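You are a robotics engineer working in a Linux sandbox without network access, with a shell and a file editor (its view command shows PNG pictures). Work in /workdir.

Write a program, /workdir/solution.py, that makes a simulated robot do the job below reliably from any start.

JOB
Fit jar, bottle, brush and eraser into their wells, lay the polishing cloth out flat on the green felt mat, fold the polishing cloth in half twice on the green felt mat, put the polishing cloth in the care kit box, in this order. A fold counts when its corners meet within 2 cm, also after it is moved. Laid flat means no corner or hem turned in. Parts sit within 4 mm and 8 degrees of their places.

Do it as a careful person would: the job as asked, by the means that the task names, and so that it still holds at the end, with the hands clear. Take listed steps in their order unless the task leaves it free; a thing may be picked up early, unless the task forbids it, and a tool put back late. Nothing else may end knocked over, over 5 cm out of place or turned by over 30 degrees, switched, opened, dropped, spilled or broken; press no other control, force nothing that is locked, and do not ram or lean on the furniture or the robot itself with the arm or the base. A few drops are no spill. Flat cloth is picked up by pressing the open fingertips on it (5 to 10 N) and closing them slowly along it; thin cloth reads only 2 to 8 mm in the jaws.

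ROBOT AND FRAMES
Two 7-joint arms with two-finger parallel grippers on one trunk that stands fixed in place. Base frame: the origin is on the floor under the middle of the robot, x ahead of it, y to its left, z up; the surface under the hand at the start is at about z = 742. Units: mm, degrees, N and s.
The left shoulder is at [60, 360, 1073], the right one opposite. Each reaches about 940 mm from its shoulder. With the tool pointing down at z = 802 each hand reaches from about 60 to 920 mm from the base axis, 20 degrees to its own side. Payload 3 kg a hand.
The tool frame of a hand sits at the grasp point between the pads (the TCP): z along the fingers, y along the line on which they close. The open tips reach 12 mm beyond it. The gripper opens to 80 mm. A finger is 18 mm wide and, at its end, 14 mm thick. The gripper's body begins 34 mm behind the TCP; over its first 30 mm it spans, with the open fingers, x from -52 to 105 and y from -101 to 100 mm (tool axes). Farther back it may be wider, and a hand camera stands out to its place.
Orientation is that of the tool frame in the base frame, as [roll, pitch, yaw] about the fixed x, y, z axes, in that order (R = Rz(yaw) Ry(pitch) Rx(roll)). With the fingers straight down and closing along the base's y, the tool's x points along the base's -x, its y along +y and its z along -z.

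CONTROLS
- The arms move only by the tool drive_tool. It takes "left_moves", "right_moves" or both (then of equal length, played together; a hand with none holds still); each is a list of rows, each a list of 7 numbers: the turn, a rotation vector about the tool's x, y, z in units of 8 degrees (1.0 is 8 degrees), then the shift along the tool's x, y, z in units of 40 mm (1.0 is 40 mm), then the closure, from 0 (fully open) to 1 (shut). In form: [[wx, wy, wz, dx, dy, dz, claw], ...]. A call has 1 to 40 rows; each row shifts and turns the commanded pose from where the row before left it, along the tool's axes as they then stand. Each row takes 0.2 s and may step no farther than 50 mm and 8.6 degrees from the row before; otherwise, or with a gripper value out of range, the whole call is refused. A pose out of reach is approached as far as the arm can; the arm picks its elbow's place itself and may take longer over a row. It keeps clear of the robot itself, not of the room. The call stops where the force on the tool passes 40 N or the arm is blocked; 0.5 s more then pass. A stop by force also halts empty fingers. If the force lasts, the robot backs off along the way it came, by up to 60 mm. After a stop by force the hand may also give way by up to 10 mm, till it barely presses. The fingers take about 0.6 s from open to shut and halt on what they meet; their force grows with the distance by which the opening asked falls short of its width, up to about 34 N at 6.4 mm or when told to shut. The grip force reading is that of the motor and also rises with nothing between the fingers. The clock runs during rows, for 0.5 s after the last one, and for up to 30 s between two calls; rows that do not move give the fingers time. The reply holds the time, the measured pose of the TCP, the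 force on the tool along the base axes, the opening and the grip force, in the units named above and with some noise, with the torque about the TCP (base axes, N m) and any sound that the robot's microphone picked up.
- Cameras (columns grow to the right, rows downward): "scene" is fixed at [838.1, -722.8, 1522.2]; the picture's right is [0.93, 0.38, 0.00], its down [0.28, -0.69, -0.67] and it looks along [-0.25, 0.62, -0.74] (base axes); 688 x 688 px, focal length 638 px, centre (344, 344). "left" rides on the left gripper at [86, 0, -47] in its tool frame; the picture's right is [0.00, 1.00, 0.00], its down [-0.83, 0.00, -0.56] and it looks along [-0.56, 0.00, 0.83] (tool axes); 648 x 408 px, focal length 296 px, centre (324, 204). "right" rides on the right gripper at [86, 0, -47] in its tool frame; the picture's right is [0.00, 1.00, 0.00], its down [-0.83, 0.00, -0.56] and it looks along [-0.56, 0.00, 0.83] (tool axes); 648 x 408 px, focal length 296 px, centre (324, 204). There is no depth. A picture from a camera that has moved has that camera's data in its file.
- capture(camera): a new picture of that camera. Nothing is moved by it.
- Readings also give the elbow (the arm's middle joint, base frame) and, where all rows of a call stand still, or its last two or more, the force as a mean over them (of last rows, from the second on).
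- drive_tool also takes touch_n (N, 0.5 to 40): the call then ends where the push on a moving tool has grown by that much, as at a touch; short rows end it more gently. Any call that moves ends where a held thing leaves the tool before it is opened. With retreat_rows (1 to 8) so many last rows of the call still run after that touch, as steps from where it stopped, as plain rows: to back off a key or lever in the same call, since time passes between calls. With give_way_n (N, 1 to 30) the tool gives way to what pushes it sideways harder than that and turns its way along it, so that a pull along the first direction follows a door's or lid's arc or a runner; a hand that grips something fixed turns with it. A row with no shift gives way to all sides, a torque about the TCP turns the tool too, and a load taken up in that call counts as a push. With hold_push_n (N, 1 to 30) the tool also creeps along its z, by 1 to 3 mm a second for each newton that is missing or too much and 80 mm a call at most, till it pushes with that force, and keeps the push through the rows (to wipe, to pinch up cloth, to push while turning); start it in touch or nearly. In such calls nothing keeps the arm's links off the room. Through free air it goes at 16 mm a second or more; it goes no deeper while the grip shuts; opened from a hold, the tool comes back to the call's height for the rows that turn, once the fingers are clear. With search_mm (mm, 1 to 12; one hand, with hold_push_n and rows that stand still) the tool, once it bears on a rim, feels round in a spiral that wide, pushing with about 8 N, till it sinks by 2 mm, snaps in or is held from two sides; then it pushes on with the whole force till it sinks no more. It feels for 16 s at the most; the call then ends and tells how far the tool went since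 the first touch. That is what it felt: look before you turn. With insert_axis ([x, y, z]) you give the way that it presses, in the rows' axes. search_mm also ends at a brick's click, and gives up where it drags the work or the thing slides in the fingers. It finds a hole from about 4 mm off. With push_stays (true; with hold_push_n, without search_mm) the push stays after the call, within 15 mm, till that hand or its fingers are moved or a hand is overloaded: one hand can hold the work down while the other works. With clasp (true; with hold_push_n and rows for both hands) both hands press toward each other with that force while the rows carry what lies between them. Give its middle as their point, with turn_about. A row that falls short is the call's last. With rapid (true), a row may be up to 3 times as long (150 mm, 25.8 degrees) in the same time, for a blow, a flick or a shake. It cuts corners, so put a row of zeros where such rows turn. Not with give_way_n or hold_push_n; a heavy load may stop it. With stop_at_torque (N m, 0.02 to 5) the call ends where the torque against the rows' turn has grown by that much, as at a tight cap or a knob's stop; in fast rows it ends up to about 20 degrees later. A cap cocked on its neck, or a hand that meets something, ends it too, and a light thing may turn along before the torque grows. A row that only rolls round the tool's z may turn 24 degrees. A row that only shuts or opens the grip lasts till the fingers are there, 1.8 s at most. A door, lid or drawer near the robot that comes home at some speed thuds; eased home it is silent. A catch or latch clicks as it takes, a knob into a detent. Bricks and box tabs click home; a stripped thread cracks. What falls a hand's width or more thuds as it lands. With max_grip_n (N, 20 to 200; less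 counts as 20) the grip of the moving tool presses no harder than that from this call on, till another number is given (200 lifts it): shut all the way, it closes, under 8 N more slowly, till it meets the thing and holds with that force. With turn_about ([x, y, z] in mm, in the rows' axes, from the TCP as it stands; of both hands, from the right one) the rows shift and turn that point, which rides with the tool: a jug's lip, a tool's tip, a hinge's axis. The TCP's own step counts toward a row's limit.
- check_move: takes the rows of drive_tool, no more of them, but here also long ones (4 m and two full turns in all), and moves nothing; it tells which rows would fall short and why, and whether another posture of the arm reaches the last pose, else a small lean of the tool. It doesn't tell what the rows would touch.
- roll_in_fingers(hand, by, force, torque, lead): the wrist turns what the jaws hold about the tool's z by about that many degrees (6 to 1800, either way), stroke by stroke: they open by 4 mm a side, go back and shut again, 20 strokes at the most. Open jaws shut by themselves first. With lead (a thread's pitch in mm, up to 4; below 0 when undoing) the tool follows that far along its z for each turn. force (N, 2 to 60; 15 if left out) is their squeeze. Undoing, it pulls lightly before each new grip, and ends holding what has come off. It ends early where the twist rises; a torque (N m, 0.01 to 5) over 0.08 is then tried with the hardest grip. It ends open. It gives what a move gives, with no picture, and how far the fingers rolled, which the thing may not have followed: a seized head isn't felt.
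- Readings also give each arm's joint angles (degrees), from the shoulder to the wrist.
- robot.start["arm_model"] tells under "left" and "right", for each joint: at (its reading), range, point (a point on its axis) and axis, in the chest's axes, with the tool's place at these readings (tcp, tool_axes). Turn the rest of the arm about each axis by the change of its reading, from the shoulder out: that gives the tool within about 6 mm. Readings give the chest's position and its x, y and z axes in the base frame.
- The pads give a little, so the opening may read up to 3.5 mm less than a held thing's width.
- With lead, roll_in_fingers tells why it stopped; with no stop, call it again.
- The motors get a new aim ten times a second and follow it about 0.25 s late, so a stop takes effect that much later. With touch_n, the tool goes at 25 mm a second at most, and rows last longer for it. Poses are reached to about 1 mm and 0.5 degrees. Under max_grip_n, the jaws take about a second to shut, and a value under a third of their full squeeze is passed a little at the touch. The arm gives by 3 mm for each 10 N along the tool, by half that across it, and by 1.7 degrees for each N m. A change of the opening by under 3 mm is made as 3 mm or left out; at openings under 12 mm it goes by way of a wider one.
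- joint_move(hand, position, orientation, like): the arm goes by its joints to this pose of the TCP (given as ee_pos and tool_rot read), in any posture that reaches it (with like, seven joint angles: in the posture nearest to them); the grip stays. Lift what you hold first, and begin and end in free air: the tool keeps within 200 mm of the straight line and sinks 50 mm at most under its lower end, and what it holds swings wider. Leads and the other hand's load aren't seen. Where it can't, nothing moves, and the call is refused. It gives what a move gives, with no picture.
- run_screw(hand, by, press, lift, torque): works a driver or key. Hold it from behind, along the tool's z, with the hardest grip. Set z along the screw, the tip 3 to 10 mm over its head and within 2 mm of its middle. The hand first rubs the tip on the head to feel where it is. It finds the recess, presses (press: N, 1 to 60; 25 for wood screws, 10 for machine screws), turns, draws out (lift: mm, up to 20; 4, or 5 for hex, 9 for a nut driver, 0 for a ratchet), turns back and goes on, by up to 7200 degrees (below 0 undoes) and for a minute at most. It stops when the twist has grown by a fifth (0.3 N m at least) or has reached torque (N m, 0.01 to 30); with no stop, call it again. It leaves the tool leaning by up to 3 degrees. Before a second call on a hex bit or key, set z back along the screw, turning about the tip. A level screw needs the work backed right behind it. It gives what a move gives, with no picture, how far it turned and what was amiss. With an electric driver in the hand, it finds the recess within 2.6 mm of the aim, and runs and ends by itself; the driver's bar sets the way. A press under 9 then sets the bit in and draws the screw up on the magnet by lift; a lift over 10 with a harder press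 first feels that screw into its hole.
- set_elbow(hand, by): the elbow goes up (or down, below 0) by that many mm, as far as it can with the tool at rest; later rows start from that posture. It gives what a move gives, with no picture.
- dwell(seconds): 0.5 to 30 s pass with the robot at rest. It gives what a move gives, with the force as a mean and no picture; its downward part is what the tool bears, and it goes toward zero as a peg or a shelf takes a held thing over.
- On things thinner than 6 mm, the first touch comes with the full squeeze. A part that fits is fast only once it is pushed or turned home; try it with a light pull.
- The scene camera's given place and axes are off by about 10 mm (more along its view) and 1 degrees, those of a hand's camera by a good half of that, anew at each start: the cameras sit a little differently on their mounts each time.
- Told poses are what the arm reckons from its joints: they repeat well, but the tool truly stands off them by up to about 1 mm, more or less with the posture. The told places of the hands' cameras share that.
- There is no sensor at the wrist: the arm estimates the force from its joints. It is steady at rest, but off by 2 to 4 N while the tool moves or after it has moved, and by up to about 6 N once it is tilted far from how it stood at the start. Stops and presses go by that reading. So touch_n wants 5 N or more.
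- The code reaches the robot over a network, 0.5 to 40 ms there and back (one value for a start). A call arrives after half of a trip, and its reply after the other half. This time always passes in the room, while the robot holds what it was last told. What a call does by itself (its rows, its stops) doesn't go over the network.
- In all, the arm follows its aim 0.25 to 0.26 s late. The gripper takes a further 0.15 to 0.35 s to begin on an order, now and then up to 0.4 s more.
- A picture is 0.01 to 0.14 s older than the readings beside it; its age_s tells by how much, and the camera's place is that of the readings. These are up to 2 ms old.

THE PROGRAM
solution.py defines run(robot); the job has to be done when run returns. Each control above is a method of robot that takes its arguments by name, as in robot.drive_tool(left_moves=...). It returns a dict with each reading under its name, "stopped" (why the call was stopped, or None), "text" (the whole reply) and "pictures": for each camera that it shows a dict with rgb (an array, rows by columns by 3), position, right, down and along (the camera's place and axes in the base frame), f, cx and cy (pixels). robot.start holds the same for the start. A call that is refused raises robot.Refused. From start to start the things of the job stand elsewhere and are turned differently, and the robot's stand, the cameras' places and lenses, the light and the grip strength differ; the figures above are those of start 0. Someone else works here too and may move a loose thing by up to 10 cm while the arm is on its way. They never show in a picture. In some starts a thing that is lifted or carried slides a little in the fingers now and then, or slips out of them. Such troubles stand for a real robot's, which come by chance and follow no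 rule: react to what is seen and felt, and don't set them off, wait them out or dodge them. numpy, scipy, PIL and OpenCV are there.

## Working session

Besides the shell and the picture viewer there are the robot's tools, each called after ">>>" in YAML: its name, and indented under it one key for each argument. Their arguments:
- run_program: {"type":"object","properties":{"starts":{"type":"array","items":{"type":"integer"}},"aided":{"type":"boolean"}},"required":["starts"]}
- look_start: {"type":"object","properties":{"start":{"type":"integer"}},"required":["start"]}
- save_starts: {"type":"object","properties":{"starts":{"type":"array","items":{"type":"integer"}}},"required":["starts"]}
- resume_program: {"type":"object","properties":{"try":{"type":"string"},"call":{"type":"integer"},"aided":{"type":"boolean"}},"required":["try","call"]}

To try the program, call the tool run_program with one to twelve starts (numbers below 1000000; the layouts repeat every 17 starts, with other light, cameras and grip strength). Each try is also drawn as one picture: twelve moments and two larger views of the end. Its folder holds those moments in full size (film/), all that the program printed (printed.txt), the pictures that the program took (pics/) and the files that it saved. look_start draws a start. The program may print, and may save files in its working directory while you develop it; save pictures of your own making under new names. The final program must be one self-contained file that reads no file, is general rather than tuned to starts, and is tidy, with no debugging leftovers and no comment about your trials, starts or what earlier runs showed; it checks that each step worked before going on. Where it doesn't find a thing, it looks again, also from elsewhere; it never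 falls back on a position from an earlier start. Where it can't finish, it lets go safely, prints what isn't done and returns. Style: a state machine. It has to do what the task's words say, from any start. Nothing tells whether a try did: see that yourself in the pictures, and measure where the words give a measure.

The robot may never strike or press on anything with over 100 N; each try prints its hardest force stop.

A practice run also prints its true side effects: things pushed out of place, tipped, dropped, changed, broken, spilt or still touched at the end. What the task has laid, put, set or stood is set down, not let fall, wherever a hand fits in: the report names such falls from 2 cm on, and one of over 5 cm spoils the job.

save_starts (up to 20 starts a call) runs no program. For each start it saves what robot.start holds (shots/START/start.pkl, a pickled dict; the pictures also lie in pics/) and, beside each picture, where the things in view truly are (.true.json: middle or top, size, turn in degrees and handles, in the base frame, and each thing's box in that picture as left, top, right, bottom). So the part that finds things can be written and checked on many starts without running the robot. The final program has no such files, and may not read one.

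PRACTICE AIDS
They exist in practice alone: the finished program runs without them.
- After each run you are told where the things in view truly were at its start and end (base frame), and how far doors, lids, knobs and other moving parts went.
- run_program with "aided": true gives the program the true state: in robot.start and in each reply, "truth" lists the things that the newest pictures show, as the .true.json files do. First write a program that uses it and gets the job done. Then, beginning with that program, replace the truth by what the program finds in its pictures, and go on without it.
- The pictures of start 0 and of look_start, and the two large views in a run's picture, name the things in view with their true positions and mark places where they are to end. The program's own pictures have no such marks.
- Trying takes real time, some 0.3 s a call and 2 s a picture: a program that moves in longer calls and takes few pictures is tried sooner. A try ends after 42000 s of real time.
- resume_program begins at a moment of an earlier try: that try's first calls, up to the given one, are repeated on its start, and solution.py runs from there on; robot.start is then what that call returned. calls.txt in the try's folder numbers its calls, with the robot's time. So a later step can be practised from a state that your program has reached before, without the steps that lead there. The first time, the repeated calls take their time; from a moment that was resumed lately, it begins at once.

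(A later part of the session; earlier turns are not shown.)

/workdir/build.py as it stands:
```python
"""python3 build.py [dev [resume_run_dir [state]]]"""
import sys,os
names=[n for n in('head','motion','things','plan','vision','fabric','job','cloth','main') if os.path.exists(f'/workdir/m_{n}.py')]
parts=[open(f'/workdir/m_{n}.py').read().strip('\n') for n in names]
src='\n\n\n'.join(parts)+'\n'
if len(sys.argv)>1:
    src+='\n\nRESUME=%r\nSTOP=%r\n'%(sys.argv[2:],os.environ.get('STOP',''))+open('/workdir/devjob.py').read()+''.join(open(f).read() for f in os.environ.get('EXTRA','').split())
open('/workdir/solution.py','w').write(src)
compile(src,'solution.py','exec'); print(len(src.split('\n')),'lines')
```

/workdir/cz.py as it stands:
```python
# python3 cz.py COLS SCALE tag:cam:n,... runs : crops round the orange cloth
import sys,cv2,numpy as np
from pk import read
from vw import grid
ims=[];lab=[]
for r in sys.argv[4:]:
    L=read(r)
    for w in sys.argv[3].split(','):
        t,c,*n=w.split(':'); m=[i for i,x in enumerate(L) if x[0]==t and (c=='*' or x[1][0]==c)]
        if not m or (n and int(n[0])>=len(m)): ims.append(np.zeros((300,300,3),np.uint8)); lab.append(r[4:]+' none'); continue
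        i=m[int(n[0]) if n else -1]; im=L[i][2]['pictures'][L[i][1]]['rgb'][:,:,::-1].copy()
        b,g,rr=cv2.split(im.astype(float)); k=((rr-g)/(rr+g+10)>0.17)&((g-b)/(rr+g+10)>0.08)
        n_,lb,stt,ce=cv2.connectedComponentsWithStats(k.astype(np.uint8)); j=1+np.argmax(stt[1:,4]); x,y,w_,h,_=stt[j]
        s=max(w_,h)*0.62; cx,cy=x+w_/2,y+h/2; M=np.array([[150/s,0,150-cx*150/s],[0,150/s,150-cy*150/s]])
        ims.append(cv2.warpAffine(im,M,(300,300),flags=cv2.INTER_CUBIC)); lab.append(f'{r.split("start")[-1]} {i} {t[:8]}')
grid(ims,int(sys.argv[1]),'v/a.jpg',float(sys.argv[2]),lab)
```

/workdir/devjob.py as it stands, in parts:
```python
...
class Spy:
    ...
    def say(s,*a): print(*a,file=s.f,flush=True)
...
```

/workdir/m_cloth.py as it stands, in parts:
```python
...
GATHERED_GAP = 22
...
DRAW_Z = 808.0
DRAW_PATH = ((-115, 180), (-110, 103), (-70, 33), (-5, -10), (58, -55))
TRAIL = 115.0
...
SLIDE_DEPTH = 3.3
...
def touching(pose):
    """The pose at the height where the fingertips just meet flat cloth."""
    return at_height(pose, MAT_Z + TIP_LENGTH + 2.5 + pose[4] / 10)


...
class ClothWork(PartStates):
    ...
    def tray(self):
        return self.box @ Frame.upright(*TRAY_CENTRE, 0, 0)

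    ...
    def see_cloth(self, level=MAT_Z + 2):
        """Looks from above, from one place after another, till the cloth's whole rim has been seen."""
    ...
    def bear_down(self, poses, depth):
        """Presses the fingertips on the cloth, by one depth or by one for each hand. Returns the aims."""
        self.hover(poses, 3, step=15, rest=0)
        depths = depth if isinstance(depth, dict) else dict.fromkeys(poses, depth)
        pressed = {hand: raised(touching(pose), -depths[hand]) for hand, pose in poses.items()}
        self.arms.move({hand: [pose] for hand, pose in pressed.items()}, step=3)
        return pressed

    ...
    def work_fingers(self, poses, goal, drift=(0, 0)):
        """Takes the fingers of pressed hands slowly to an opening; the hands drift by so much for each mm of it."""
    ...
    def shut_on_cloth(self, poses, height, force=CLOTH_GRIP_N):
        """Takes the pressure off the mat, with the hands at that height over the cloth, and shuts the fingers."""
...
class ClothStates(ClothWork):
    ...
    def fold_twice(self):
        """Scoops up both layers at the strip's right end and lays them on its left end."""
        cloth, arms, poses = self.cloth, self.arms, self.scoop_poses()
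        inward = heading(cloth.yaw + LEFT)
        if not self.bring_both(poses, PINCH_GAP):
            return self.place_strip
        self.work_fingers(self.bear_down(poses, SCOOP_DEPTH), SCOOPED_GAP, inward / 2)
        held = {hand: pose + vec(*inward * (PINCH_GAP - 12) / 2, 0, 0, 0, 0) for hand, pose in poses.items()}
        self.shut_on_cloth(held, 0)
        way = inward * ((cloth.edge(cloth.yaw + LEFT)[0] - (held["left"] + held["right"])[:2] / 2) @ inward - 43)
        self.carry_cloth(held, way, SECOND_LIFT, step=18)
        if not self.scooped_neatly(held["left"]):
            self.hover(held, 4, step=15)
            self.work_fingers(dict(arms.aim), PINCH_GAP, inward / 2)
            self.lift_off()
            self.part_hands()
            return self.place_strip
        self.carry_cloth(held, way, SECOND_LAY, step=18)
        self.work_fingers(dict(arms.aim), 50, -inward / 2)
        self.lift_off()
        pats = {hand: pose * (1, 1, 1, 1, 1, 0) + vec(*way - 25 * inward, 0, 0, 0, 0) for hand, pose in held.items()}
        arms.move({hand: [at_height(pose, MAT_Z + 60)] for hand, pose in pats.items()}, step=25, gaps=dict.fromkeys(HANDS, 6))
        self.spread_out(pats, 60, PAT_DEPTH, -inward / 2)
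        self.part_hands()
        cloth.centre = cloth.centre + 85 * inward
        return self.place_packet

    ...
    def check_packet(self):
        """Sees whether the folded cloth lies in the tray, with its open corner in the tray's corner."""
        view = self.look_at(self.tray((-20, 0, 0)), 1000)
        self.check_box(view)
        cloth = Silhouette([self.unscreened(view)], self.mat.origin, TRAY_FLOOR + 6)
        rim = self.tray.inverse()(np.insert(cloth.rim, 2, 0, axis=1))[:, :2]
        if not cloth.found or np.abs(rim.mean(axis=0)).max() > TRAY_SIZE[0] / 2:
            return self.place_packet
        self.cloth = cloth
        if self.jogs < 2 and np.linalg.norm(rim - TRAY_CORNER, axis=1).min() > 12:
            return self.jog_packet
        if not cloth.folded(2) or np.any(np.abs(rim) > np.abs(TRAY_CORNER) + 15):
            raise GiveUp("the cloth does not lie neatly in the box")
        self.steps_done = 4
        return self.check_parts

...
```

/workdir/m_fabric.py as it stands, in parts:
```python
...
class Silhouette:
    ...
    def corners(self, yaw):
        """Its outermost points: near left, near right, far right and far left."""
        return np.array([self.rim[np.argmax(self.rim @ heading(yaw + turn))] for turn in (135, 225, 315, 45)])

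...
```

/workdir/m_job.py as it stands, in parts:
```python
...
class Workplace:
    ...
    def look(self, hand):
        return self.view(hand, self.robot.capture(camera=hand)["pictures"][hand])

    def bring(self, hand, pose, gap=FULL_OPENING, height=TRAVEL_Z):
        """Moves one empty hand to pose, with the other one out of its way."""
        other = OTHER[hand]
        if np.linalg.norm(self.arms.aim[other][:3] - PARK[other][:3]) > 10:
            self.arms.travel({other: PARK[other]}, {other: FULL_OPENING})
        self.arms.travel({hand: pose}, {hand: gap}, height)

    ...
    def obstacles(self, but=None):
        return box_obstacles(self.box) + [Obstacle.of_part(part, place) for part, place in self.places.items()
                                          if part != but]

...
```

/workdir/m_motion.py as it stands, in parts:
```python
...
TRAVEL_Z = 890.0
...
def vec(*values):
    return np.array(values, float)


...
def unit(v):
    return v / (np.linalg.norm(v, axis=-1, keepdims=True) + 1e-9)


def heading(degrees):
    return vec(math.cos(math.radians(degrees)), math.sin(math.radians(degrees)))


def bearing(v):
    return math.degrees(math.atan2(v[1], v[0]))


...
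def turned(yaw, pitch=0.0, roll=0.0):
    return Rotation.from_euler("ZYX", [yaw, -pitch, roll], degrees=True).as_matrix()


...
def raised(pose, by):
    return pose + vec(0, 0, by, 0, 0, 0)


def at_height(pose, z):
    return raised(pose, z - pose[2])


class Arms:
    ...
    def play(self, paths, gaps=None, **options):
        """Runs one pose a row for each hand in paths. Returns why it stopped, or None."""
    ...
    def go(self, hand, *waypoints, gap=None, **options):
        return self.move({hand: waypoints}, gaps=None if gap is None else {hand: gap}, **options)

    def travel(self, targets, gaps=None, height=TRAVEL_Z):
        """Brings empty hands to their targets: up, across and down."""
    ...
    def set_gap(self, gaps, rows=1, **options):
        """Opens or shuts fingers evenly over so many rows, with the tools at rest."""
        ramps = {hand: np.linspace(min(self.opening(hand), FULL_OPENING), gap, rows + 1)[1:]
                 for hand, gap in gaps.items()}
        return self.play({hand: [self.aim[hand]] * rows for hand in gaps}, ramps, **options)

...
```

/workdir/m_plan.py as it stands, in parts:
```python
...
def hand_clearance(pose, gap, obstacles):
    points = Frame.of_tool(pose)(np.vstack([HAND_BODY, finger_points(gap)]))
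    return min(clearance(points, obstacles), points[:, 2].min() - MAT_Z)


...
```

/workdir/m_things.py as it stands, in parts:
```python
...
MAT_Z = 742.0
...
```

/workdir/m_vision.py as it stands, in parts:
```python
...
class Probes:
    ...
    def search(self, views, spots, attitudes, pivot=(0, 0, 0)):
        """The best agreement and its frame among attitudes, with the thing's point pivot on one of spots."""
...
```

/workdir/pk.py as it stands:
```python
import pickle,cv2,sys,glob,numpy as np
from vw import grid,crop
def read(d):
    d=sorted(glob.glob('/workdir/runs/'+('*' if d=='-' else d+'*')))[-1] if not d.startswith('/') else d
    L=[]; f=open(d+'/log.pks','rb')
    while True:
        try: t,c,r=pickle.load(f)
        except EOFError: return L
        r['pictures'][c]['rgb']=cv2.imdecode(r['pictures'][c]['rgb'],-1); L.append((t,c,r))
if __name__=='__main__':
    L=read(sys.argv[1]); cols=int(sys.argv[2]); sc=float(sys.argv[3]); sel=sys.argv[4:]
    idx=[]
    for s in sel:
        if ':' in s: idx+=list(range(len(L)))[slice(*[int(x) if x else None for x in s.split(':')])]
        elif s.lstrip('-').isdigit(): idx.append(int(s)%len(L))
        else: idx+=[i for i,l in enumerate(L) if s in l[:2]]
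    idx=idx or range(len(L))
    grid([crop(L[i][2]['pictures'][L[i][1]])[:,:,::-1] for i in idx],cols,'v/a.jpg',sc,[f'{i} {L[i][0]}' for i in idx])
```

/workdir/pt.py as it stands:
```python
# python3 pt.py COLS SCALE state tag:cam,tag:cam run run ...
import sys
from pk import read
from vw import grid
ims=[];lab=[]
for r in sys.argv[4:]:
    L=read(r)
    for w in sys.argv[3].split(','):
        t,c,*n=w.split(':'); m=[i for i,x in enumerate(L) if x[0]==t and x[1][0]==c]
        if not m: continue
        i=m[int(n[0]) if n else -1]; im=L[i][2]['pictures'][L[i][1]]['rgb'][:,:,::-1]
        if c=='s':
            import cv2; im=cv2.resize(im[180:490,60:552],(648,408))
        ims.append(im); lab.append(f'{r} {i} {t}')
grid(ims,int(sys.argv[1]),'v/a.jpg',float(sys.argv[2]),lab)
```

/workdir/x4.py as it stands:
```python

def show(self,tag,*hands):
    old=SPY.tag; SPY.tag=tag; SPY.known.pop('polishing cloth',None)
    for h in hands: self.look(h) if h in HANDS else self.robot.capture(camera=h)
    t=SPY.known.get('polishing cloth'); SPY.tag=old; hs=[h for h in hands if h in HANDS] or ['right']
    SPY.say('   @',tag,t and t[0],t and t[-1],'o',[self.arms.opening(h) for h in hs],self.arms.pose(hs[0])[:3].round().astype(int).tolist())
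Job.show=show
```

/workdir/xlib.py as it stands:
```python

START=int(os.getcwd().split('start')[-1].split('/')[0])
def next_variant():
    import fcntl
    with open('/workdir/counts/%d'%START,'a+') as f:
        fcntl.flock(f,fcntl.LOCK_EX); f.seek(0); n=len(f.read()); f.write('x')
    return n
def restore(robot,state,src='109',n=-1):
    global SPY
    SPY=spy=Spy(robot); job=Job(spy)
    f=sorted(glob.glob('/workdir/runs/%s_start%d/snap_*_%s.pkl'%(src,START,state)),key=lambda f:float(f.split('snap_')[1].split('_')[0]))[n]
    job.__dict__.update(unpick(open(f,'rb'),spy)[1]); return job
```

View /workdir/v/a.jpg

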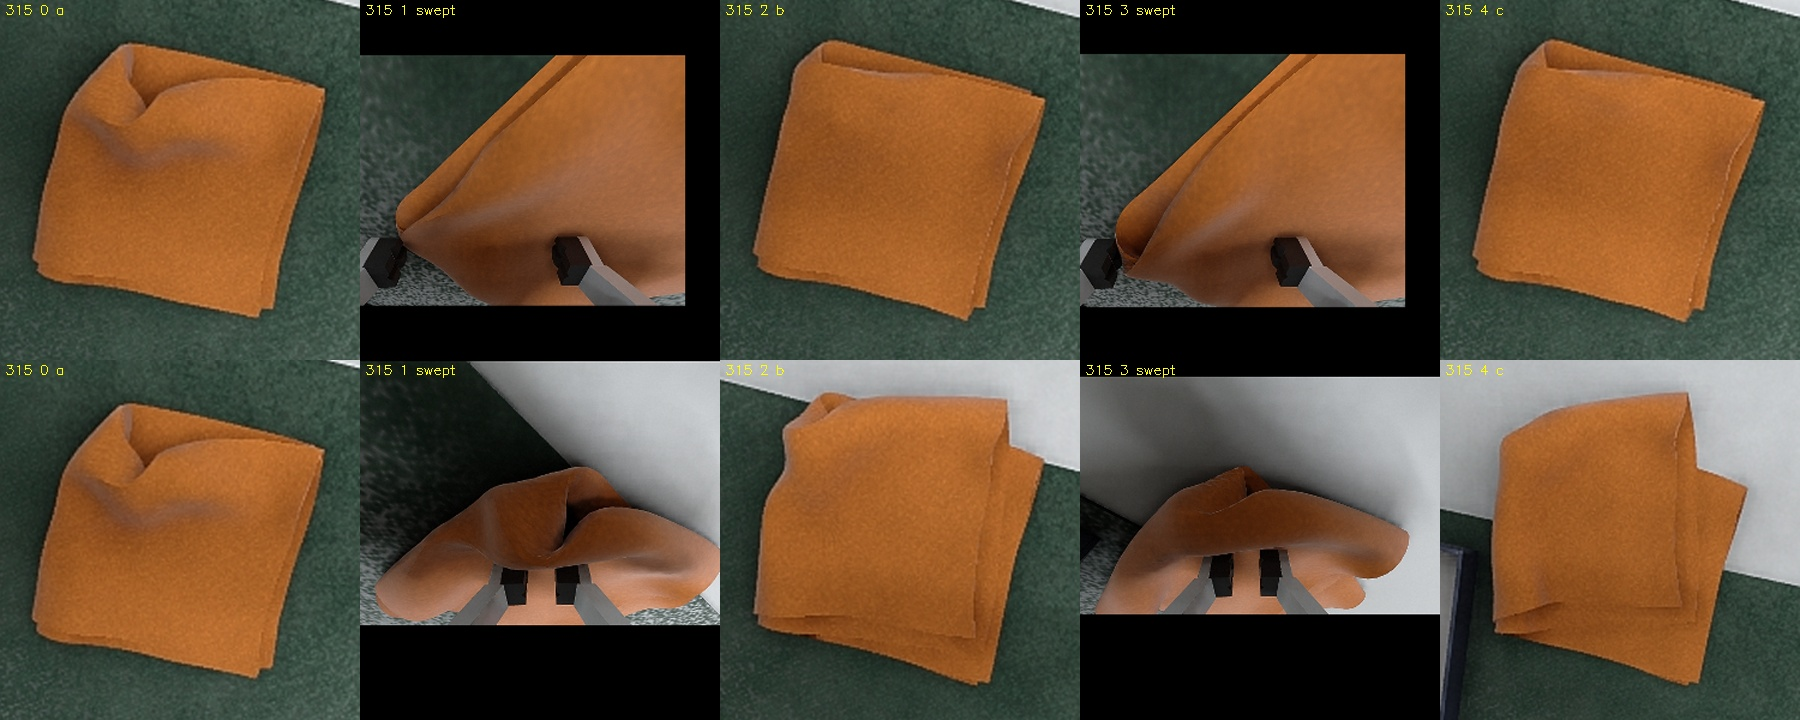

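```bash
cd /workdir && cat > x20.py <<'E'
def sweep(self,far,r,tag):
    arms=self.arms; SPY.tag=tag
    cloth=self.see_cloth(MAT_Z+6); direction=cloth.yaw-135; out=heading(direction)
    u,v=heading(cloth.yaw+180),heading(cloth.yaw-90)
    corner=u*(cloth.rim@u).max()+v*(cloth.rim@v).max()
    SPY.say('   > corner',corner,'missing',np.linalg.norm(cloth.rim-corner,axis=1).min())
    pin=corner-out*far
    def at(gap,depth): return touching(vec(*pin+out*(gap/2+7),0,direction+90,0,-r))+vec(0,0,-depth+(gap/2+7)*math.sin(math.radians(r)),0,0,0)
    self.bring('right',at_height(at(6,0),TRAVEL_Z),6)
    arms.go('right',at(6,-40),rest=0); arms.go('right',at(6,-3),step=15,rest=0); arms.go('right',at(6,1.5),step=3)
    gaps=np.linspace(6,80,16)[1:]
    arms.play({'right':[at(g,1.5) for g in gaps]},{'right':gaps},max_grip_n=200)
    arms.go('right',at(80,-50),step=15)
def run(robot):
    self=restore(robot,'square_packet'); self.arms.reading=robot.start; V=next_variant(); print('variant',V)
    sweep(self,*[(108,7),(98,4.5),(112,3.5)][V%3],'a')
    SPY.tag='b'; self.see_cloth(MAT_Z+6)
    state=self.square_packet
    while state and state!=self.check_parts:
        SPY.tag=state.__name__; SPY.say('== '+SPY.tag); state=state()
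E
cat > tr.py <<'E'
# python3 tr.py run...: corner spread and top height at every truth line
import sys,glob,re,numpy as np
for r in sys.argv[1:]:
  for d in sorted(glob.glob('/workdir/runs/'+r+'*')):
    out=[];tag=''
    for l in open(d+'/trace.txt'):
        m=re.match(r'#\d+ pic \d+ \w+ (\w+)',l)
        if m: tag=m[1]
        m=re.match(r'\s+truth polishing cloth (\[\[.*\]\]) (\S+) (\S+)',l)
        if m and float(m[2])<0.35:
            C=np.array(eval(m[1])); out.append('%s:%d^%d'%(tag[:5],np.linalg.norm(C[:,None]-C[None],axis=2).max(),float(m[3])-742))
        m=re.search(r'missing (\d+)',l)
        if m: out.append('m'+m[1])
    print(d.split('/')[-1],*out)
E
rm -rf counts; mkdir counts; EXTRA="x4.py xlib.py x20.py" python3 build.py dev
```

```text
1984 lines
```

>>> resume_program:
  try: "109_start315"
  call: 262
  aided: true

```text
start 315: the program ran to its end; ended at 470 s after 55 calls; force stops 0; side effects: none; picture: runs/127_start315/film.png
truly, at the start (base frame, mm): shoe cream jar middle [517.0, 16.0, 763.0], turned 84.0 degrees; sole wash bottle middle [618.0, -121.0, 788.0], turned 137.0 degrees; polish brush middle [494.0, -106.0, 760.0], turned -112.0 degrees; suede eraser middle [749.0, -63.0, 758.0], turned -34.0 degrees; polishing cloth middle [725.0, 167.0, 753.0], its own corners [[631.0, 264.0, 744.0], [546.0, 163.0, 743.0], [826.0, 99.0, 743.0], [900.0, 189.0, 748.0]], 39% lying open; green felt mat top [710.0, -115.0, 742.0], turned 90.0 degrees; care kit box top [616.0, -420.0, 746.0], turned -90.0 degrees; care kit box middle [655.0, -420.0, 755.0], turned -90.0 degrees
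truly, at the end (base frame, mm): shoe cream jar middle [768.0, -358.0, 771.0], turned 98.0 degrees; sole wash bottle middle [765.0, -417.0, 796.0], turned 73.0 degrees; polish brush middle [779.0, -484.0, 768.0], turned -91.0 degrees; suede eraser middle [741.0, -482.0, 766.0], turned -92.0 degrees; polishing cloth middle [598.0, -394.0, 753.0], its own corners [[527.0, -322.0, 747.0], [567.0, -321.0, 750.0], [527.0, -321.0, 757.0], [527.0, -326.0, 749.0]], 24% lying open; green felt mat top [710.0, -115.0, 742.0], turned 90.0 degrees; care kit box top [624.0, -421.0, 746.0], turned -92.0 degrees; care kit box middle [663.0, -423.0, 755.0], turned -92.0 degrees; number one cube middle [580.0, 440.0, 754.0], turned -96.0 degrees; dune style block middle [580.0, 530.0, 754.0], turned -90.0 degrees; harbour style block middle [642.0, 445.0, 754.0], turned -87.0 degrees; number zero cube middle [642.0, 530.0, 754.0], turned -82.0 degrees; meadow style block middle [704.0, 530.0, 754.0], turned -88.0 degrees; sale header middle [780.0, 460.0, 781.0], turned -90.0 degrees; header rack middle [780.0, 460.0, 750.0], turned -90.0 degrees
variant 0
```

>>> resume_program:
  try: "109_start315"
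  call: 262
  aided: true

```text
start 315: the program ran to its end; ended at 465 s after 55 calls; force stops 0; side effects: none; picture: runs/128_start315/film.png
truly, at the start (base frame, mm): shoe cream jar middle [517.0, 16.0, 763.0], turned 84.0 degrees; sole wash bottle middle [618.0, -121.0, 788.0], turned 137.0 degrees; polish brush middle [494.0, -106.0, 760.0], turned -112.0 degrees; suede eraser middle [749.0, -63.0, 758.0], turned -34.0 degrees; polishing cloth middle [725.0, 167.0, 753.0], its own corners [[631.0, 264.0, 744.0], [546.0, 163.0, 743.0], [826.0, 99.0, 743.0], [900.0, 189.0, 748.0]], 39% lying open; green felt mat top [710.0, -115.0, 742.0], turned 90.0 degrees; care kit box top [616.0, -420.0, 746.0], turned -90.0 degrees; care kit box middle [655.0, -420.0, 755.0], turned -90.0 degrees
truly, at the end (base frame, mm): shoe cream jar middle [768.0, -358.0, 771.0], turned 98.0 degrees; sole wash bottle middle [765.0, -417.0, 796.0], turned 73.0 degrees; polish brush middle [779.0, -484.0, 768.0], turned -91.0 degrees; suede eraser middle [741.0, -482.0, 766.0], turned -92.0 degrees; polishing cloth middle [600.0, -396.0, 753.0], its own corners [[527.0, -326.0, 747.0], [566.0, -321.0, 747.0], [528.0, -327.0, 755.0], [527.0, -329.0, 749.0]], 25% lying open; green felt mat top [710.0, -115.0, 742.0], turned 90.0 degrees; care kit box top [624.0, -421.0, 746.0], turned -92.0 degrees; care kit box middle [663.0, -423.0, 755.0], turned -92.0 degrees; number one cube middle [580.0, 440.0, 754.0], turned -96.0 degrees; dune style block middle [580.0, 530.0, 754.0], turned -90.0 degrees; harbour style block middle [642.0, 445.0, 754.0], turned -87.0 degrees; number zero cube middle [642.0, 530.0, 754.0], turned -82.0 degrees; meadow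 style block middle [704.0, 530.0, 754.0], turned -88.0 degrees; sale header middle [780.0, 460.0, 781.0], turned -90.0 degrees; header rack middle [780.0, 460.0, 750.0], turned -90.0 degrees
variant 1
```

>>> resume_program:
  try: "109_start315"
  call: 262
  aided: true

```text
start 315: the program ran to its end; ended at 476 s after 59 calls; force stops 0; side effects: none; picture: runs/129_start315/film.png
truly, at the start (base frame, mm): shoe cream jar middle [517.0, 16.0, 763.0], turned 84.0 degrees; sole wash bottle middle [618.0, -121.0, 788.0], turned 137.0 degrees; polish brush middle [494.0, -106.0, 760.0], turned -112.0 degrees; suede eraser middle [749.0, -63.0, 758.0], turned -34.0 degrees; polishing cloth middle [725.0, 167.0, 753.0], its own corners [[631.0, 264.0, 744.0], [546.0, 163.0, 743.0], [826.0, 99.0, 743.0], [900.0, 189.0, 748.0]], 39% lying open; green felt mat top [710.0, -115.0, 742.0], turned 90.0 degrees; care kit box top [616.0, -420.0, 746.0], turned -90.0 degrees; care kit box middle [655.0, -420.0, 755.0], turned -90.0 degrees
truly, at the end (base frame, mm): shoe cream jar middle [768.0, -358.0, 771.0], turned 98.0 degrees; sole wash bottle middle [765.0, -417.0, 796.0], turned 73.0 degrees; polish brush middle [779.0, -484.0, 768.0], turned -91.0 degrees; suede eraser middle [741.0, -482.0, 766.0], turned -92.0 degrees; polishing cloth middle [600.0, -396.0, 752.0], its own corners [[527.0, -320.0, 747.0], [547.0, -324.0, 758.0], [527.0, -320.0, 752.0], [527.0, -324.0, 749.0]], 26% lying open; green felt mat top [710.0, -115.0, 742.0], turned 90.0 degrees; care kit box top [624.0, -421.0, 746.0], turned -92.0 degrees; care kit box middle [663.0, -423.0, 755.0], turned -92.0 degrees; harbour style block middle [642.0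, 445.0, 754.0], turned -87.0 degrees; number zero cube middle [642.0, 530.0, 754.0], turned -82.0 degrees; meadow style block middle [704.0, 530.0, 754.0], turned -88.0 degrees; sale header middle [780.0, 460.0, 781.0], turned -90.0 degrees; header rack middle [780.0, 460.0, 750.0], turned -90.0 degrees
variant 2
```

```bash
cd /workdir && python3 tr.py 127 128 129; python3 cz.py 5 1.1 b:r:0,take_packet:r:0,take_packet:r:1,check_packet:r:0,check_packet:r:1 127_start315 128_start315 129_start315
```

```text
127_start315 a:14^37 m28 b:16^26 take_:13^25 check:37^39 check:40^38
128_start315 a:14^37 m27 b:17^22 take_:11^24 check:47^39 check:39^36
129_start315 a:14^37 m27 b:18^22 take_:15^23 check:29^43 check:23^35
```

View /workdir/v/a.jpg

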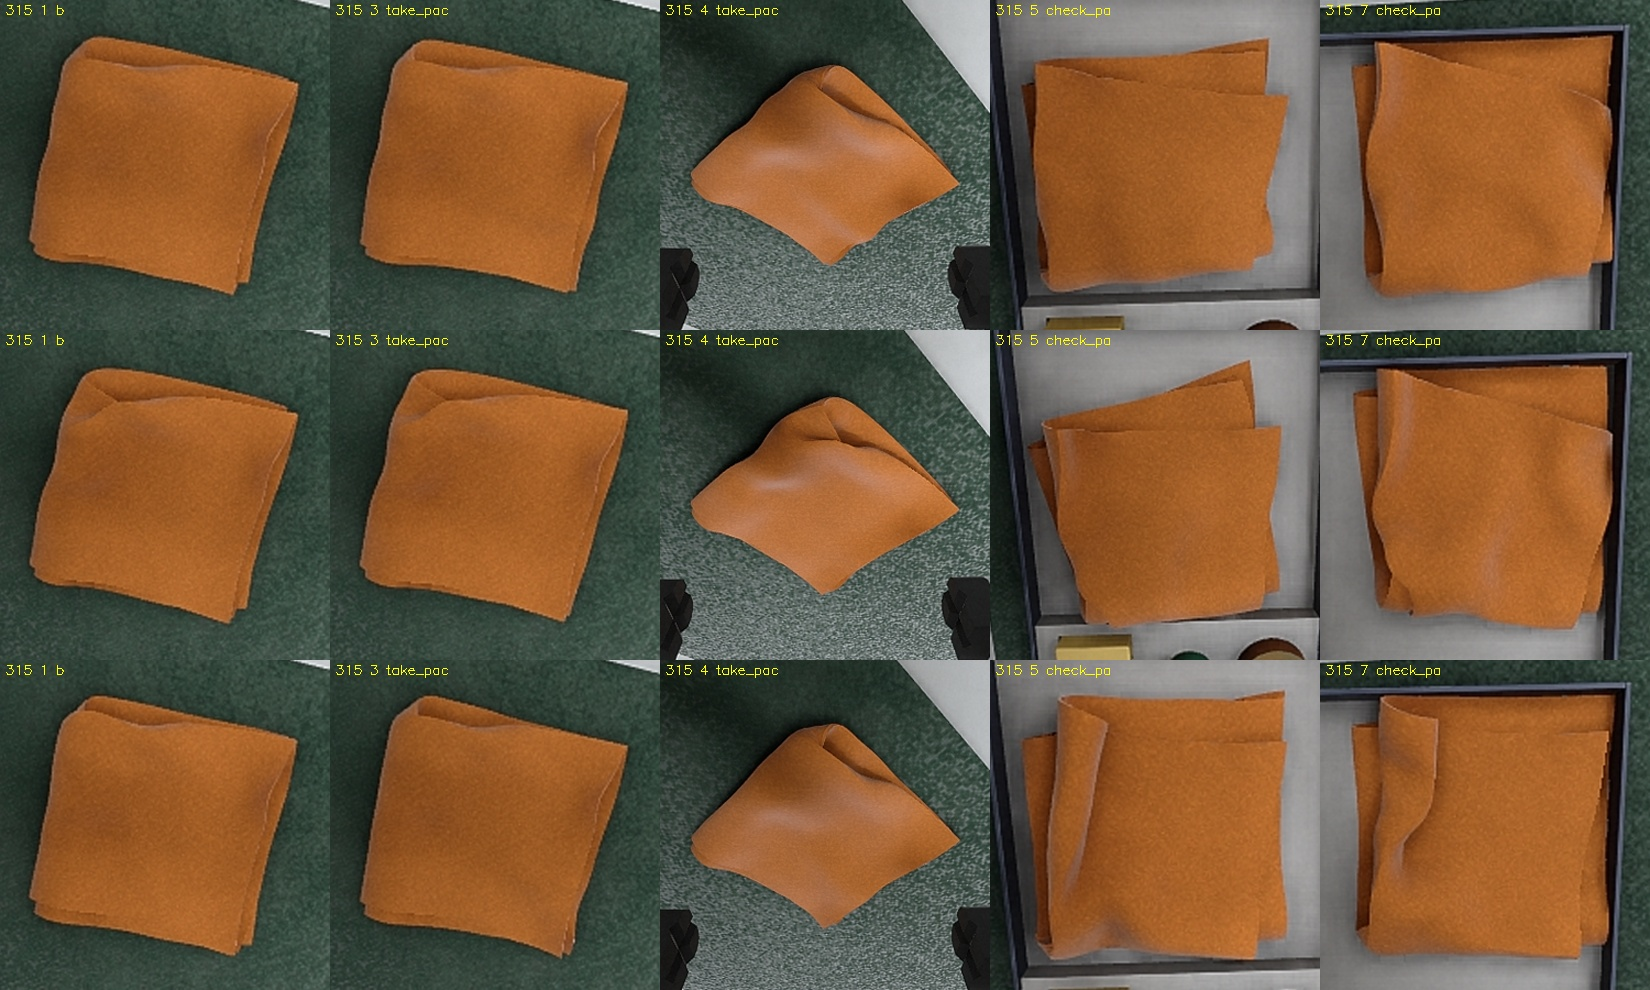

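```bash
cd /workdir && cat > x21.py <<'E'
def watch(self):
    t=self.tray((0,150,0))[:2]
    self.arms.travel({'left':vec(t[0]-20,t[1]+250,930,-90,25,0)},{'left':80})
def rel(self,tag):
    SPY.tag=tag; SPY.known.pop('polishing cloth',None); self.look('left'); t=SPY.known.get('polishing cloth')
    if not t: self.robot.capture(camera='scene'); t=SPY.known.get('polishing cloth')
    if t:
        C=np.array(t[0]); g=self.arms.pose('right'); L=(C-g[:3])@turned(g[3]); SPY.say('   @',tag,L.round().astype(int).tolist())
def stow_filmed(self):
    arms = self.arms
    start = arms.aim["right"]
    tail, poses = start[:2] + TRAIL * heading(start[3]), [at_height(start, 785)]
    stops = [start[:2], *self.tray(np.insert(DRAW_PATH, 2, 0, axis=1))[:, :2]]
    for point in np.vstack([np.linspace(first, last, 2 + int(np.linalg.norm(last - first) / 14))[1:] for first, last in zip(stops, stops[1:])]):
        tail = point + TRAIL * unit(tail - point)
        pose = vec(*point, DRAW_Z, bearing(tail - point), -15, 0)
        poses.append(raised(pose, max(0.0, 10 - hand_clearance(pose, 0, self.obstacles()))))
    rel(self,'f')
    for part in np.array_split(np.array(poses),7):
        arms.go("right", *part, step=16, rest=0); rel(self,'f')
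    arms.set_gap({"right": 24})
    clear = arms.aim["right"] + vec(*-25 * heading(poses[-1][3]), 35, 0, 0, 0)
    arms.go("right", clear, raised(clear, 40), step=15); rel(self,'f')
def run(robot):
    self=restore(robot,'square_packet'); arms=self.arms; arms.reading=robot.start; V=next_variant(); print('variant',V)
    sweep(self,112,3.5,'a')
    cloth = self.see_cloth(MAT_Z + 6)
    _, tip, _, far = cloth.corners(cloth.yaw)
    pose = touching(vec(*tip + 18 * unit(far - tip), 0, bearing(far - tip), 0, 0))
    self.bring("right", at_height(pose, TRAVEL_Z)); watch(self)
    arms.go("right", raised(pose, 35), rest=0)
    p=self.bear_down({"right": pose}, SLIDE_DEPTH); rel(self,'f'); self.show('g','right')
    self.work_fingers(p, GATHERED_GAP); self.show('g','right')
    self.shut_on_cloth({"right": pose}, -0.5, 200); self.show('g','right')
    stow_filmed(self)
E
rm -rf counts; mkdir counts; EXTRA="x4.py xlib.py x20.py x21.py" python3 build.py dev
```

```text
2019 lines
```

>>> resume_program:
  try: "109_start315"
  call: 262
  aided: true

```text
start 315: the program ran to its end; ended at 428 s after 45 calls; force stops 0; side effects: none; picture: runs/130_start315/film.png
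truly, at the start (base frame, mm): shoe cream jar middle [517.0, 16.0, 763.0], turned 84.0 degrees; sole wash bottle middle [618.0, -121.0, 788.0], turned 137.0 degrees; polish brush middle [494.0, -106.0, 760.0], turned -112.0 degrees; suede eraser middle [749.0, -63.0, 758.0], turned -34.0 degrees; polishing cloth middle [725.0, 167.0, 753.0], its own corners [[631.0, 264.0, 744.0], [546.0, 163.0, 743.0], [826.0, 99.0, 743.0], [900.0, 189.0, 748.0]], 39% lying open; green felt mat top [710.0, -115.0, 742.0], turned 90.0 degrees; care kit box top [616.0, -420.0, 746.0], turned -90.0 degrees; care kit box middle [655.0, -420.0, 755.0], turned -90.0 degrees
truly, at the end (base frame, mm): shoe cream jar middle [768.0, -358.0, 771.0], turned 98.0 degrees; sole wash bottle middle [765.0, -417.0, 796.0], turned 73.0 degrees; polish brush middle [779.0, -484.0, 768.0], turned -91.0 degrees; suede eraser middle [741.0, -482.0, 766.0], turned -92.0 degrees; polishing cloth middle [642.0, -427.0, 759.0], its own corners [[552.0, -371.0, 747.0], [578.0, -357.0, 752.0], [558.0, -375.0, 752.0], [554.0, -380.0, 749.0]], 23% lying open; green felt mat top [710.0, -115.0, 742.0], turned 90.0 degrees; care kit box top [624.0, -421.0, 746.0], turned -92.0 degrees; care kit box middle [663.0, -423.0, 755.0], turned -92.0 degrees
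variant 0
```

```bash
cd /workdir && grep -E '@ f|stopped' runs/130_start315/trace.txt | cut -c1-200; python3 cz.py 5 1.2 f:l:0,f:l:1,f:l:2,f:l:3,f:l:4,f:l:5,f:l:6,f:l:7,f:l:8,f:l:9,g:r:0,g:r:1,g:r:2 130_start315
```

```text
   @ f [[176, -11, -12], [175, -13, -2], [179, -12, -7], [181, -3, -12]]
   @ f [[172, -7, -14], [166, -13, -3], [172, -8, -9], [174, 2, -13]]
   @ f [[158, 16, -65], [153, 12, -59], [156, 16, -60], [156, 25, -63]]
   @ f [[158, 17, -65], [153, 13, -59], [157, 16, -60], [156, 26, -63]]
   @ f [[159, 20, -64], [153, 16, -58], [157, 20, -60], [156, 29, -62]]
   @ f [[159, 36, -65], [153, 18, -61], [156, 35, -61], [156, 44, -63]]
   @ f [[167, 38, -64], [155, 13, -62], [162, 35, -60], [161, 45, -63]]
   @ f [[161, 34, -36], [159, 15, -36], [156, 35, -38], [154, 40, -38]]
   @ f [[164, 34, -71], [155, 8, -69], [155, 32, -66], [154, 39, -69]]
   @ f [[189, 34, -147], [184, 5, -142], [182, 32, -142], [181, 38, -145]]
```

View /workdir/v/a.jpg

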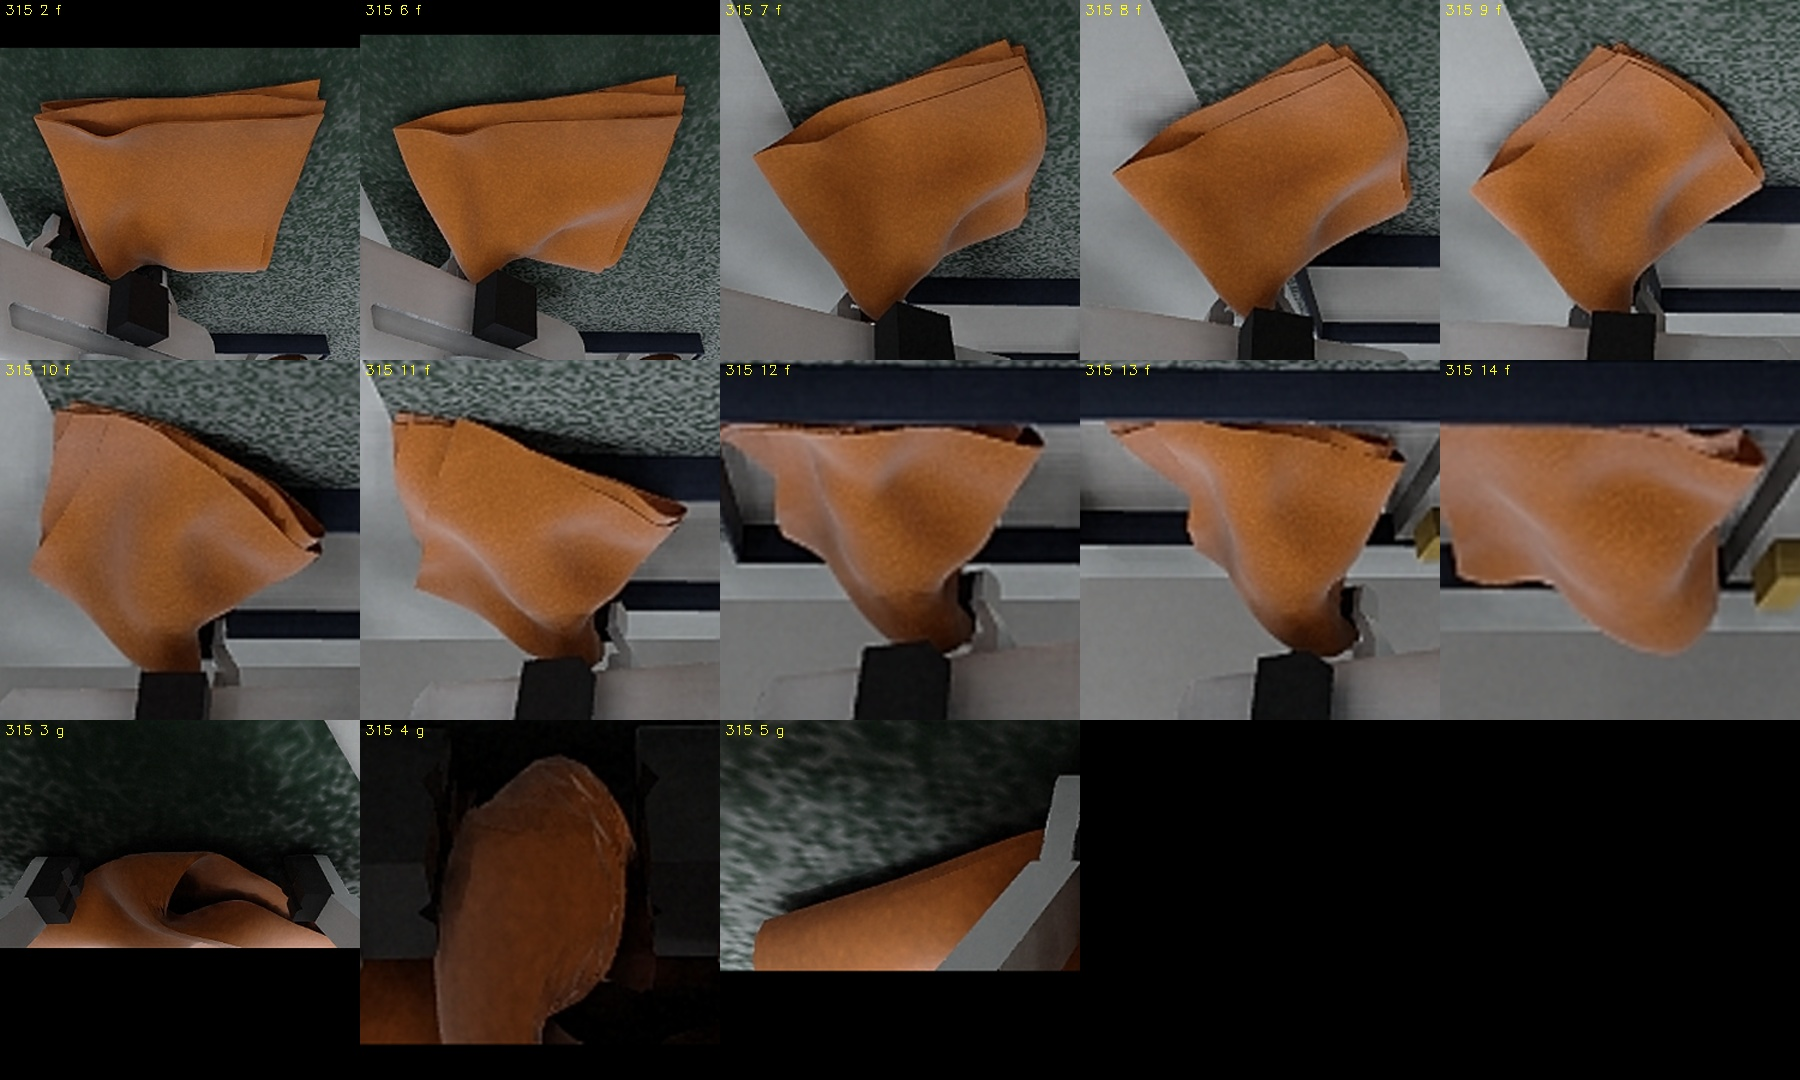

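```bash
cd /workdir && cat > lay.py <<'E'
# python3 lay.py run...: layers' corners relative to the bottom one (along, across the diagonal), before the stow, after it, at the end
import sys,glob,re,numpy as np
A=[]
for r in sys.argv[1:]:
  for d in sorted(glob.glob('/workdir/runs/'+r+'*'),key=lambda d:int(d.split('start')[-1])):
    st='';b=a=e=None
    for l in open(d+'/trace.txt'):
        if l.startswith('=='): st=l.split()[1]
        m=re.match(r'\s+truth polishing cloth (\[\[.*\]\])',l)
        if m:
            C=np.array(eval(m[1]),float)
            if st in('place_packet','square_packet','take_packet'): b=C
            elif st in('check_packet','jog_packet','check_parts'):
                a=C if a is None else a; e=C
    if b is None or a is None: continue
    def loc(C,y):
        u=np.array([np.cos(np.radians(y)),np.sin(np.radians(y))]); D=(C-C[0])[[3,2,1],:2]; return np.c_[D@u,D@[-u[1],u[0]]]
    sp=lambda C:np.linalg.norm(C[:,None]-C[None],axis=2).max()
    B,Aa,E=loc(b,45),loc(a,135),loc(e,135); A.append((B,Aa,E))
    f=lambda M:' '.join('%3d,%3d'%tuple(v) for v in M.round())
    print(d.split('/')[-1].replace('_start',' ').ljust(9),f(B),'|',f(Aa),'|',f(E),'| %d %d %d'%(sp(b),sp(a),sp(e)))
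A=np.array(A); print('median   ',*[f(M)+' |' for M in np.median(A,0)]); print('sd       ',*[f(M)+' |' for M in np.std(A,0)])
E
python3 lay.py 101_ 105_ 109_
```

```text
101 245     2,  2  -4,  1  -5, -4 | -10,  6 -15,  4 -19, -2 |   0,  0  -1,  1  -6, -5 | 14 22 14
101 246     8,  1   5, -5   1, -6 |  -5,  6  -8,  1 -12, -2 |   1,  3  -1,  1  -4, -2 | 12 16 11
101 247     7,  7   6, 11 -14, 18 |  -1,  9   1, 15 -18, 19 |   4,  6   0, 10  -5, 15 | 28 29 20
101 248     9, -1  10, -6   6, -6 |  -5,  6  -6,  3  -9, -5 |  -4,  4  -1,  1  -2, -4 | 14 13 10
101 249     7,  0   3, -3   1, -5 |  -4,  6  -9,  4 -13, -1 |   5,  5   2,  4  -2, -1 | 15 16 12
101 250     1,  3  -2, -1  -3, -6 |  -8,  7 -17,  6 -22, -1 |   4,  4   4,  5  -1, -1 | 14 25 13
101 251     0,  0  -1,  2  -4,  4 | -16, 11 -11,  9 -10,  6 |  10, 10  11, 11   8,  8 | 12 19 15
101 252     7, -3  -1, -3  -5, -5 |  -6,  2 -16,  4 -20, -3 |   4,  4   0,  4  -2, -1 | 15 22 12
101 253    10, -4   1,  6  -8,  5 |  -6,  1 -15, 12 -21,  8 |   4,  4   8, 13   6, 13 | 22 25 17
101 254    11, -1   4,  4  -4,  2 |  -4,  6 -14, 13 -18,  8 |   2,  2  10, 10   5,  8 | 18 20 23
101 255     0,  1  -1,  4  -6,  1 |  -9,  6 -11,  6 -17,  4 |   4,  4   4,  4  -1,  1 | 12 20 9
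101 256     1,  1   0,  1  -6,  0 |  -8,  6 -11,  3 -16, -1 |   6,  6   4,  4   1,  1 | 11 18 9
105 263     4,  1  25, 26  23, 21 | -11,  5  13, 36   8, 31 |   4,  4  26, 33  28, 31 | 36 39 42
105 265     1,  1   1,  6 -11, -4 |  -8,  6 -12,  9 -21,  0 |   5,  5   6,  7  -1, -1 | 16 25 15
105 268     6,  4  11,  6   6,  6 |  -2,  8   6,  6   2,  4 |   1,  7   7,  7   4,  4 | 15 12 15
105 271     1,  3   8,  4   0,  6 |  -8,  9  -1,  6  -8,  4 |   3,  8   6,  6   2,  5 | 14 12 11
105 272     1,  3  -1,  4  -8,  3 | -11,  8 -17, 10 -23,  5 |   4,  4   0,  7  -6,  3 | 13 25 11
105 280     0,  0  -4,  2  -8,  1 |  -9,  6 -18, 13 -24, 11 |   6,  6   8, 13   4, 10 | 14 28 16
105 282     4, -1  -1,  4  -8,  4 |  -7,  6 -12,  8 -19,  6 |   4,  4   2,  5  -3,  4 | 17 22 11
105 285     1,  1  -1,  1  -6,  1 |  -9,  4 -14,  3 -20,  1 |   4,  4   3,  3   0,  1 | 11 22 10
105 288     1,  4  -4,  4 -11,  6 |  -8,  6 -15,  8 -22,  5 |   6,  6   4,  7  -1,  3 | 17 26 13
105 289     2,  2  -1,  3  -8,  5 |  -9,  8 -10,  4 -16,  1 |   3,  3   1,  3  -4,  1 | 16 20 12
105 297     0, -1   2,  5  -2, 11 | -11,  6  -8, 12 -16, 13 |  -3,  1  -6,  6 -11, 11 | 14 21 17
105 314     3,  3   1,  4  -2, -2 |  -9,  6 -14,  7 -15, -5 |   0,  1  -3,  4  -6, -6 | 9 17 11
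109 315    -1,  3  -1,  6  -5,  1 |  -9,  6  -9,  4 -18,-28 |  -3,  3  -1,  1 -21,-21 | 11 36 30
109 316     7,  0   6,  4  -4, -1 |  -6, -4  -8, -4 -20,-24 |   3, -3   1, -1 -13,-19 | 13 31 24
109 317     3,  1  -5,  2  -8,  3 |  -8,  4 -21,  7 -25,  2 |   5,  5  -1,  6  -3,  1 | 14 26 11
109 318     0,  1   2,  1  -3,  0 |  -9,  4  -6,  2 -13,-28 |  -2,  2  -1,  1  -2,-19 | 18 32 21
109 319     2,  2  -1, -1  -8, -5 | -10,  7 -21,  7 -29,  1 |   6,  6   1,  5  -6, -1 | 15 31 16
109 321    -1,  1  -1, -1  -7,  3 | -11,  8 -13,  6 -21,  6 |   3,  3   2,  2  -3,  1 | 16 25 12
109 322     4,  1   9, -4   7,  0 |  -9,  5   1,  1  -2, -1 |  -6,  6   4,  4   1,  3 | 16 13 13
109 323     2,  1  -3,  1  -6, -1 |  -7,  6 -17,  1 -19, -2 |   1,  1  -4,  0  -6, -3 | 13 21 16
109 1002    2,  1   1,  0   0,  0 |  -6,  4  -8,  4 -12, -1 |   2,  2   2,  2   0,  0 | 14 16 11
109 1004    3, -1   4,  1   1,  5 |  -6,  6  -1,  8  -5,  8 |   5,  6   9,  9   7,  8 | 16 12 17
109 1006    4,  2  -1,  4  -3,  3 |  -9,  5 -14,  6 -17,  3 |   0,  0  -2,  2  -2, -1 | 12 19 9
median      2,  1   0,  2  -5,  1 |  -8,  6 -11,  6 -18,  1 |   4,  4   2,  4  -2,  1 |
sd          3,  2   6,  5   6,  6 |   3,  3   7,  6   8, 11 |   3,  2   6,  6   8,  9 |
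```

```bash
cd /workdir && ls -d runs/11*; cat x15.py; python3 - <<'E'
from pk import read
import glob
for d in sorted(glob.glob('runs/11*start316')):
    r=d.split('/')[1]; print(r,[x[0]+':'+x[1][0] for x in read(r)])
E
```

```text
runs/110_start316
runs/111_start316
runs/112_start316
runs/113_start316
runs/114_start320
runs/115_start320
runs/116_start320
runs/117_start320
runs/118_start320
runs/119_start320

def run(robot):
    global SPY
    SPY=spy=Spy(robot); job=Job(spy)
    f=sorted(glob.glob('/workdir/runs/%s*/snap_*_fold_twice.pkl'%RESUME[0]))[-1]
    job.__dict__.update(unpick(open(f,'rb'),spy)[1]); self=job
    cloth, arms, poses = self.cloth, self.arms, self.scoop_poses()
    inward = heading(cloth.yaw + LEFT)
    held = {hand: pose + vec(*inward * (PINCH_GAP - 12) / 2, 0, 0, 0, 0) for hand, pose in poses.items()}
    way = inward * ((cloth.edge(cloth.yaw + LEFT)[0] - (held["left"] + held["right"])[:2] / 2) @ inward - 43)
    arms.reading=robot.start; arms.gap=dict.fromkeys(HANDS,0)
    along,z=SECOND_LIFT[0]
    arms.aim={hand: vec(*pose[:2] + way * along, z, *pose[3:5], 0) for hand,pose in held.items()}
    S=lambda t: self.show(t,'left','right','scene')
    S('lift')
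    self.carry_cloth(held, way, SECOND_LAY[:3], step=18); S('mid')
    self.carry_cloth(held, way, SECOND_LAY[3:4], step=18); S('late')
    self.carry_cloth(held, way, SECOND_LAY[4:], step=18); S('over')
    self.work_fingers(dict(arms.aim), 50, -inward / 2); S('open')
    self.carry_cloth(dict(arms.aim),inward,((15,772),(35,786),(45,812)),step=12,rest=0); S('lifted')
    pats = {hand: pose * (1, 1, 1, 1, 1, 0) + vec(*way - 25 * inward, 0, 0, 0, 0) for hand, pose in held.items()}
    arms.move({hand: [at_height(pose, MAT_Z + 60)] for hand, pose in pats.items()}, step=25, gaps=dict.fromkeys(HANDS, 6)); S('shut')
    p=self.bear_down(pats,PAT_DEPTH); S('down')
    self.work_fingers(p,60,-inward/2); S('spread')
    self.lift_off(); S('after')
110_start316 ['lift:r', 'lift:s', 'lay0:r', 'lay0:s', 'lay1:r', 'lay1:s', 'lay2:r', 'lay2:s', 'lay3:r', 'lay3:s', 'lay4:r', 'lay4:s', 'lay5:r', 'lay5:s', 'open:r', 'open:s', 'lifted:r', 'lifted:s']
111_start316 ['a:r', 'b:r', 'c:r', 'lifted:r', 'after:r']
112_start316 ['a:r', 'b:r', 'c:r', 'lifted:r', 'after:r']
113_start316 ['a:r', 'b:r', 'c:r', 'lifted:r', 'after:r']
```

```bash
cd /workdir && python3 pt.py 3 0.9 lift:r,lay0:r,lay1:r,lay2:r,lay3:r,lay4:r,lay5:r,open:r,lifted:r 110_start316; grep '@' runs/110_start316/trace.txt | cut -c1-170
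```

```text
   @ lift [[670, 250, 743], [659, 3, 777], [665, 1, 782], [677, 257, 744]] 804.0 o [79.6] [430, -440, 1001]
   @ lay0 [[670, 250, 743], [660, 37, 796], [667, 35, 801], [677, 257, 744]] 824.0 o [3.4] [540, 37, 812]
   @ lay1 [[670, 250, 743], [662, 79, 815], [668, 77, 819], [677, 257, 744]] 841.0 o [3.4] [542, 79, 830]
   @ lay2 [[670, 250, 743], [664, 132, 806], [671, 130, 811], [677, 258, 745]] 833.0 o [3.4] [544, 131, 822]
   @ lay3 [[670, 250, 743], [666, 176, 779], [672, 174, 783], [676, 258, 744]] 805.0 o [3.6] [546, 176, 793]
   @ lay4 [[670, 250, 743], [667, 203, 762], [674, 201, 766], [676, 258, 744]] 788.0 o [3.6] [548, 202, 776]
   @ lay5 [[669, 254, 743], [667, 219, 752], [674, 217, 756], [675, 262, 744]] 786.0 o [4.2] [548, 219, 768]
   @ open [[670, 255, 743], [664, 243, 766], [675, 259, 761], [676, 263, 744]] 787.0 o [50.0] [549, 240, 765]
   @ lifted [[670, 255, 743], [663, 244, 766], [675, 259, 761], [676, 263, 743]] 788.0 o [50.0] [549, 240, 810]
```

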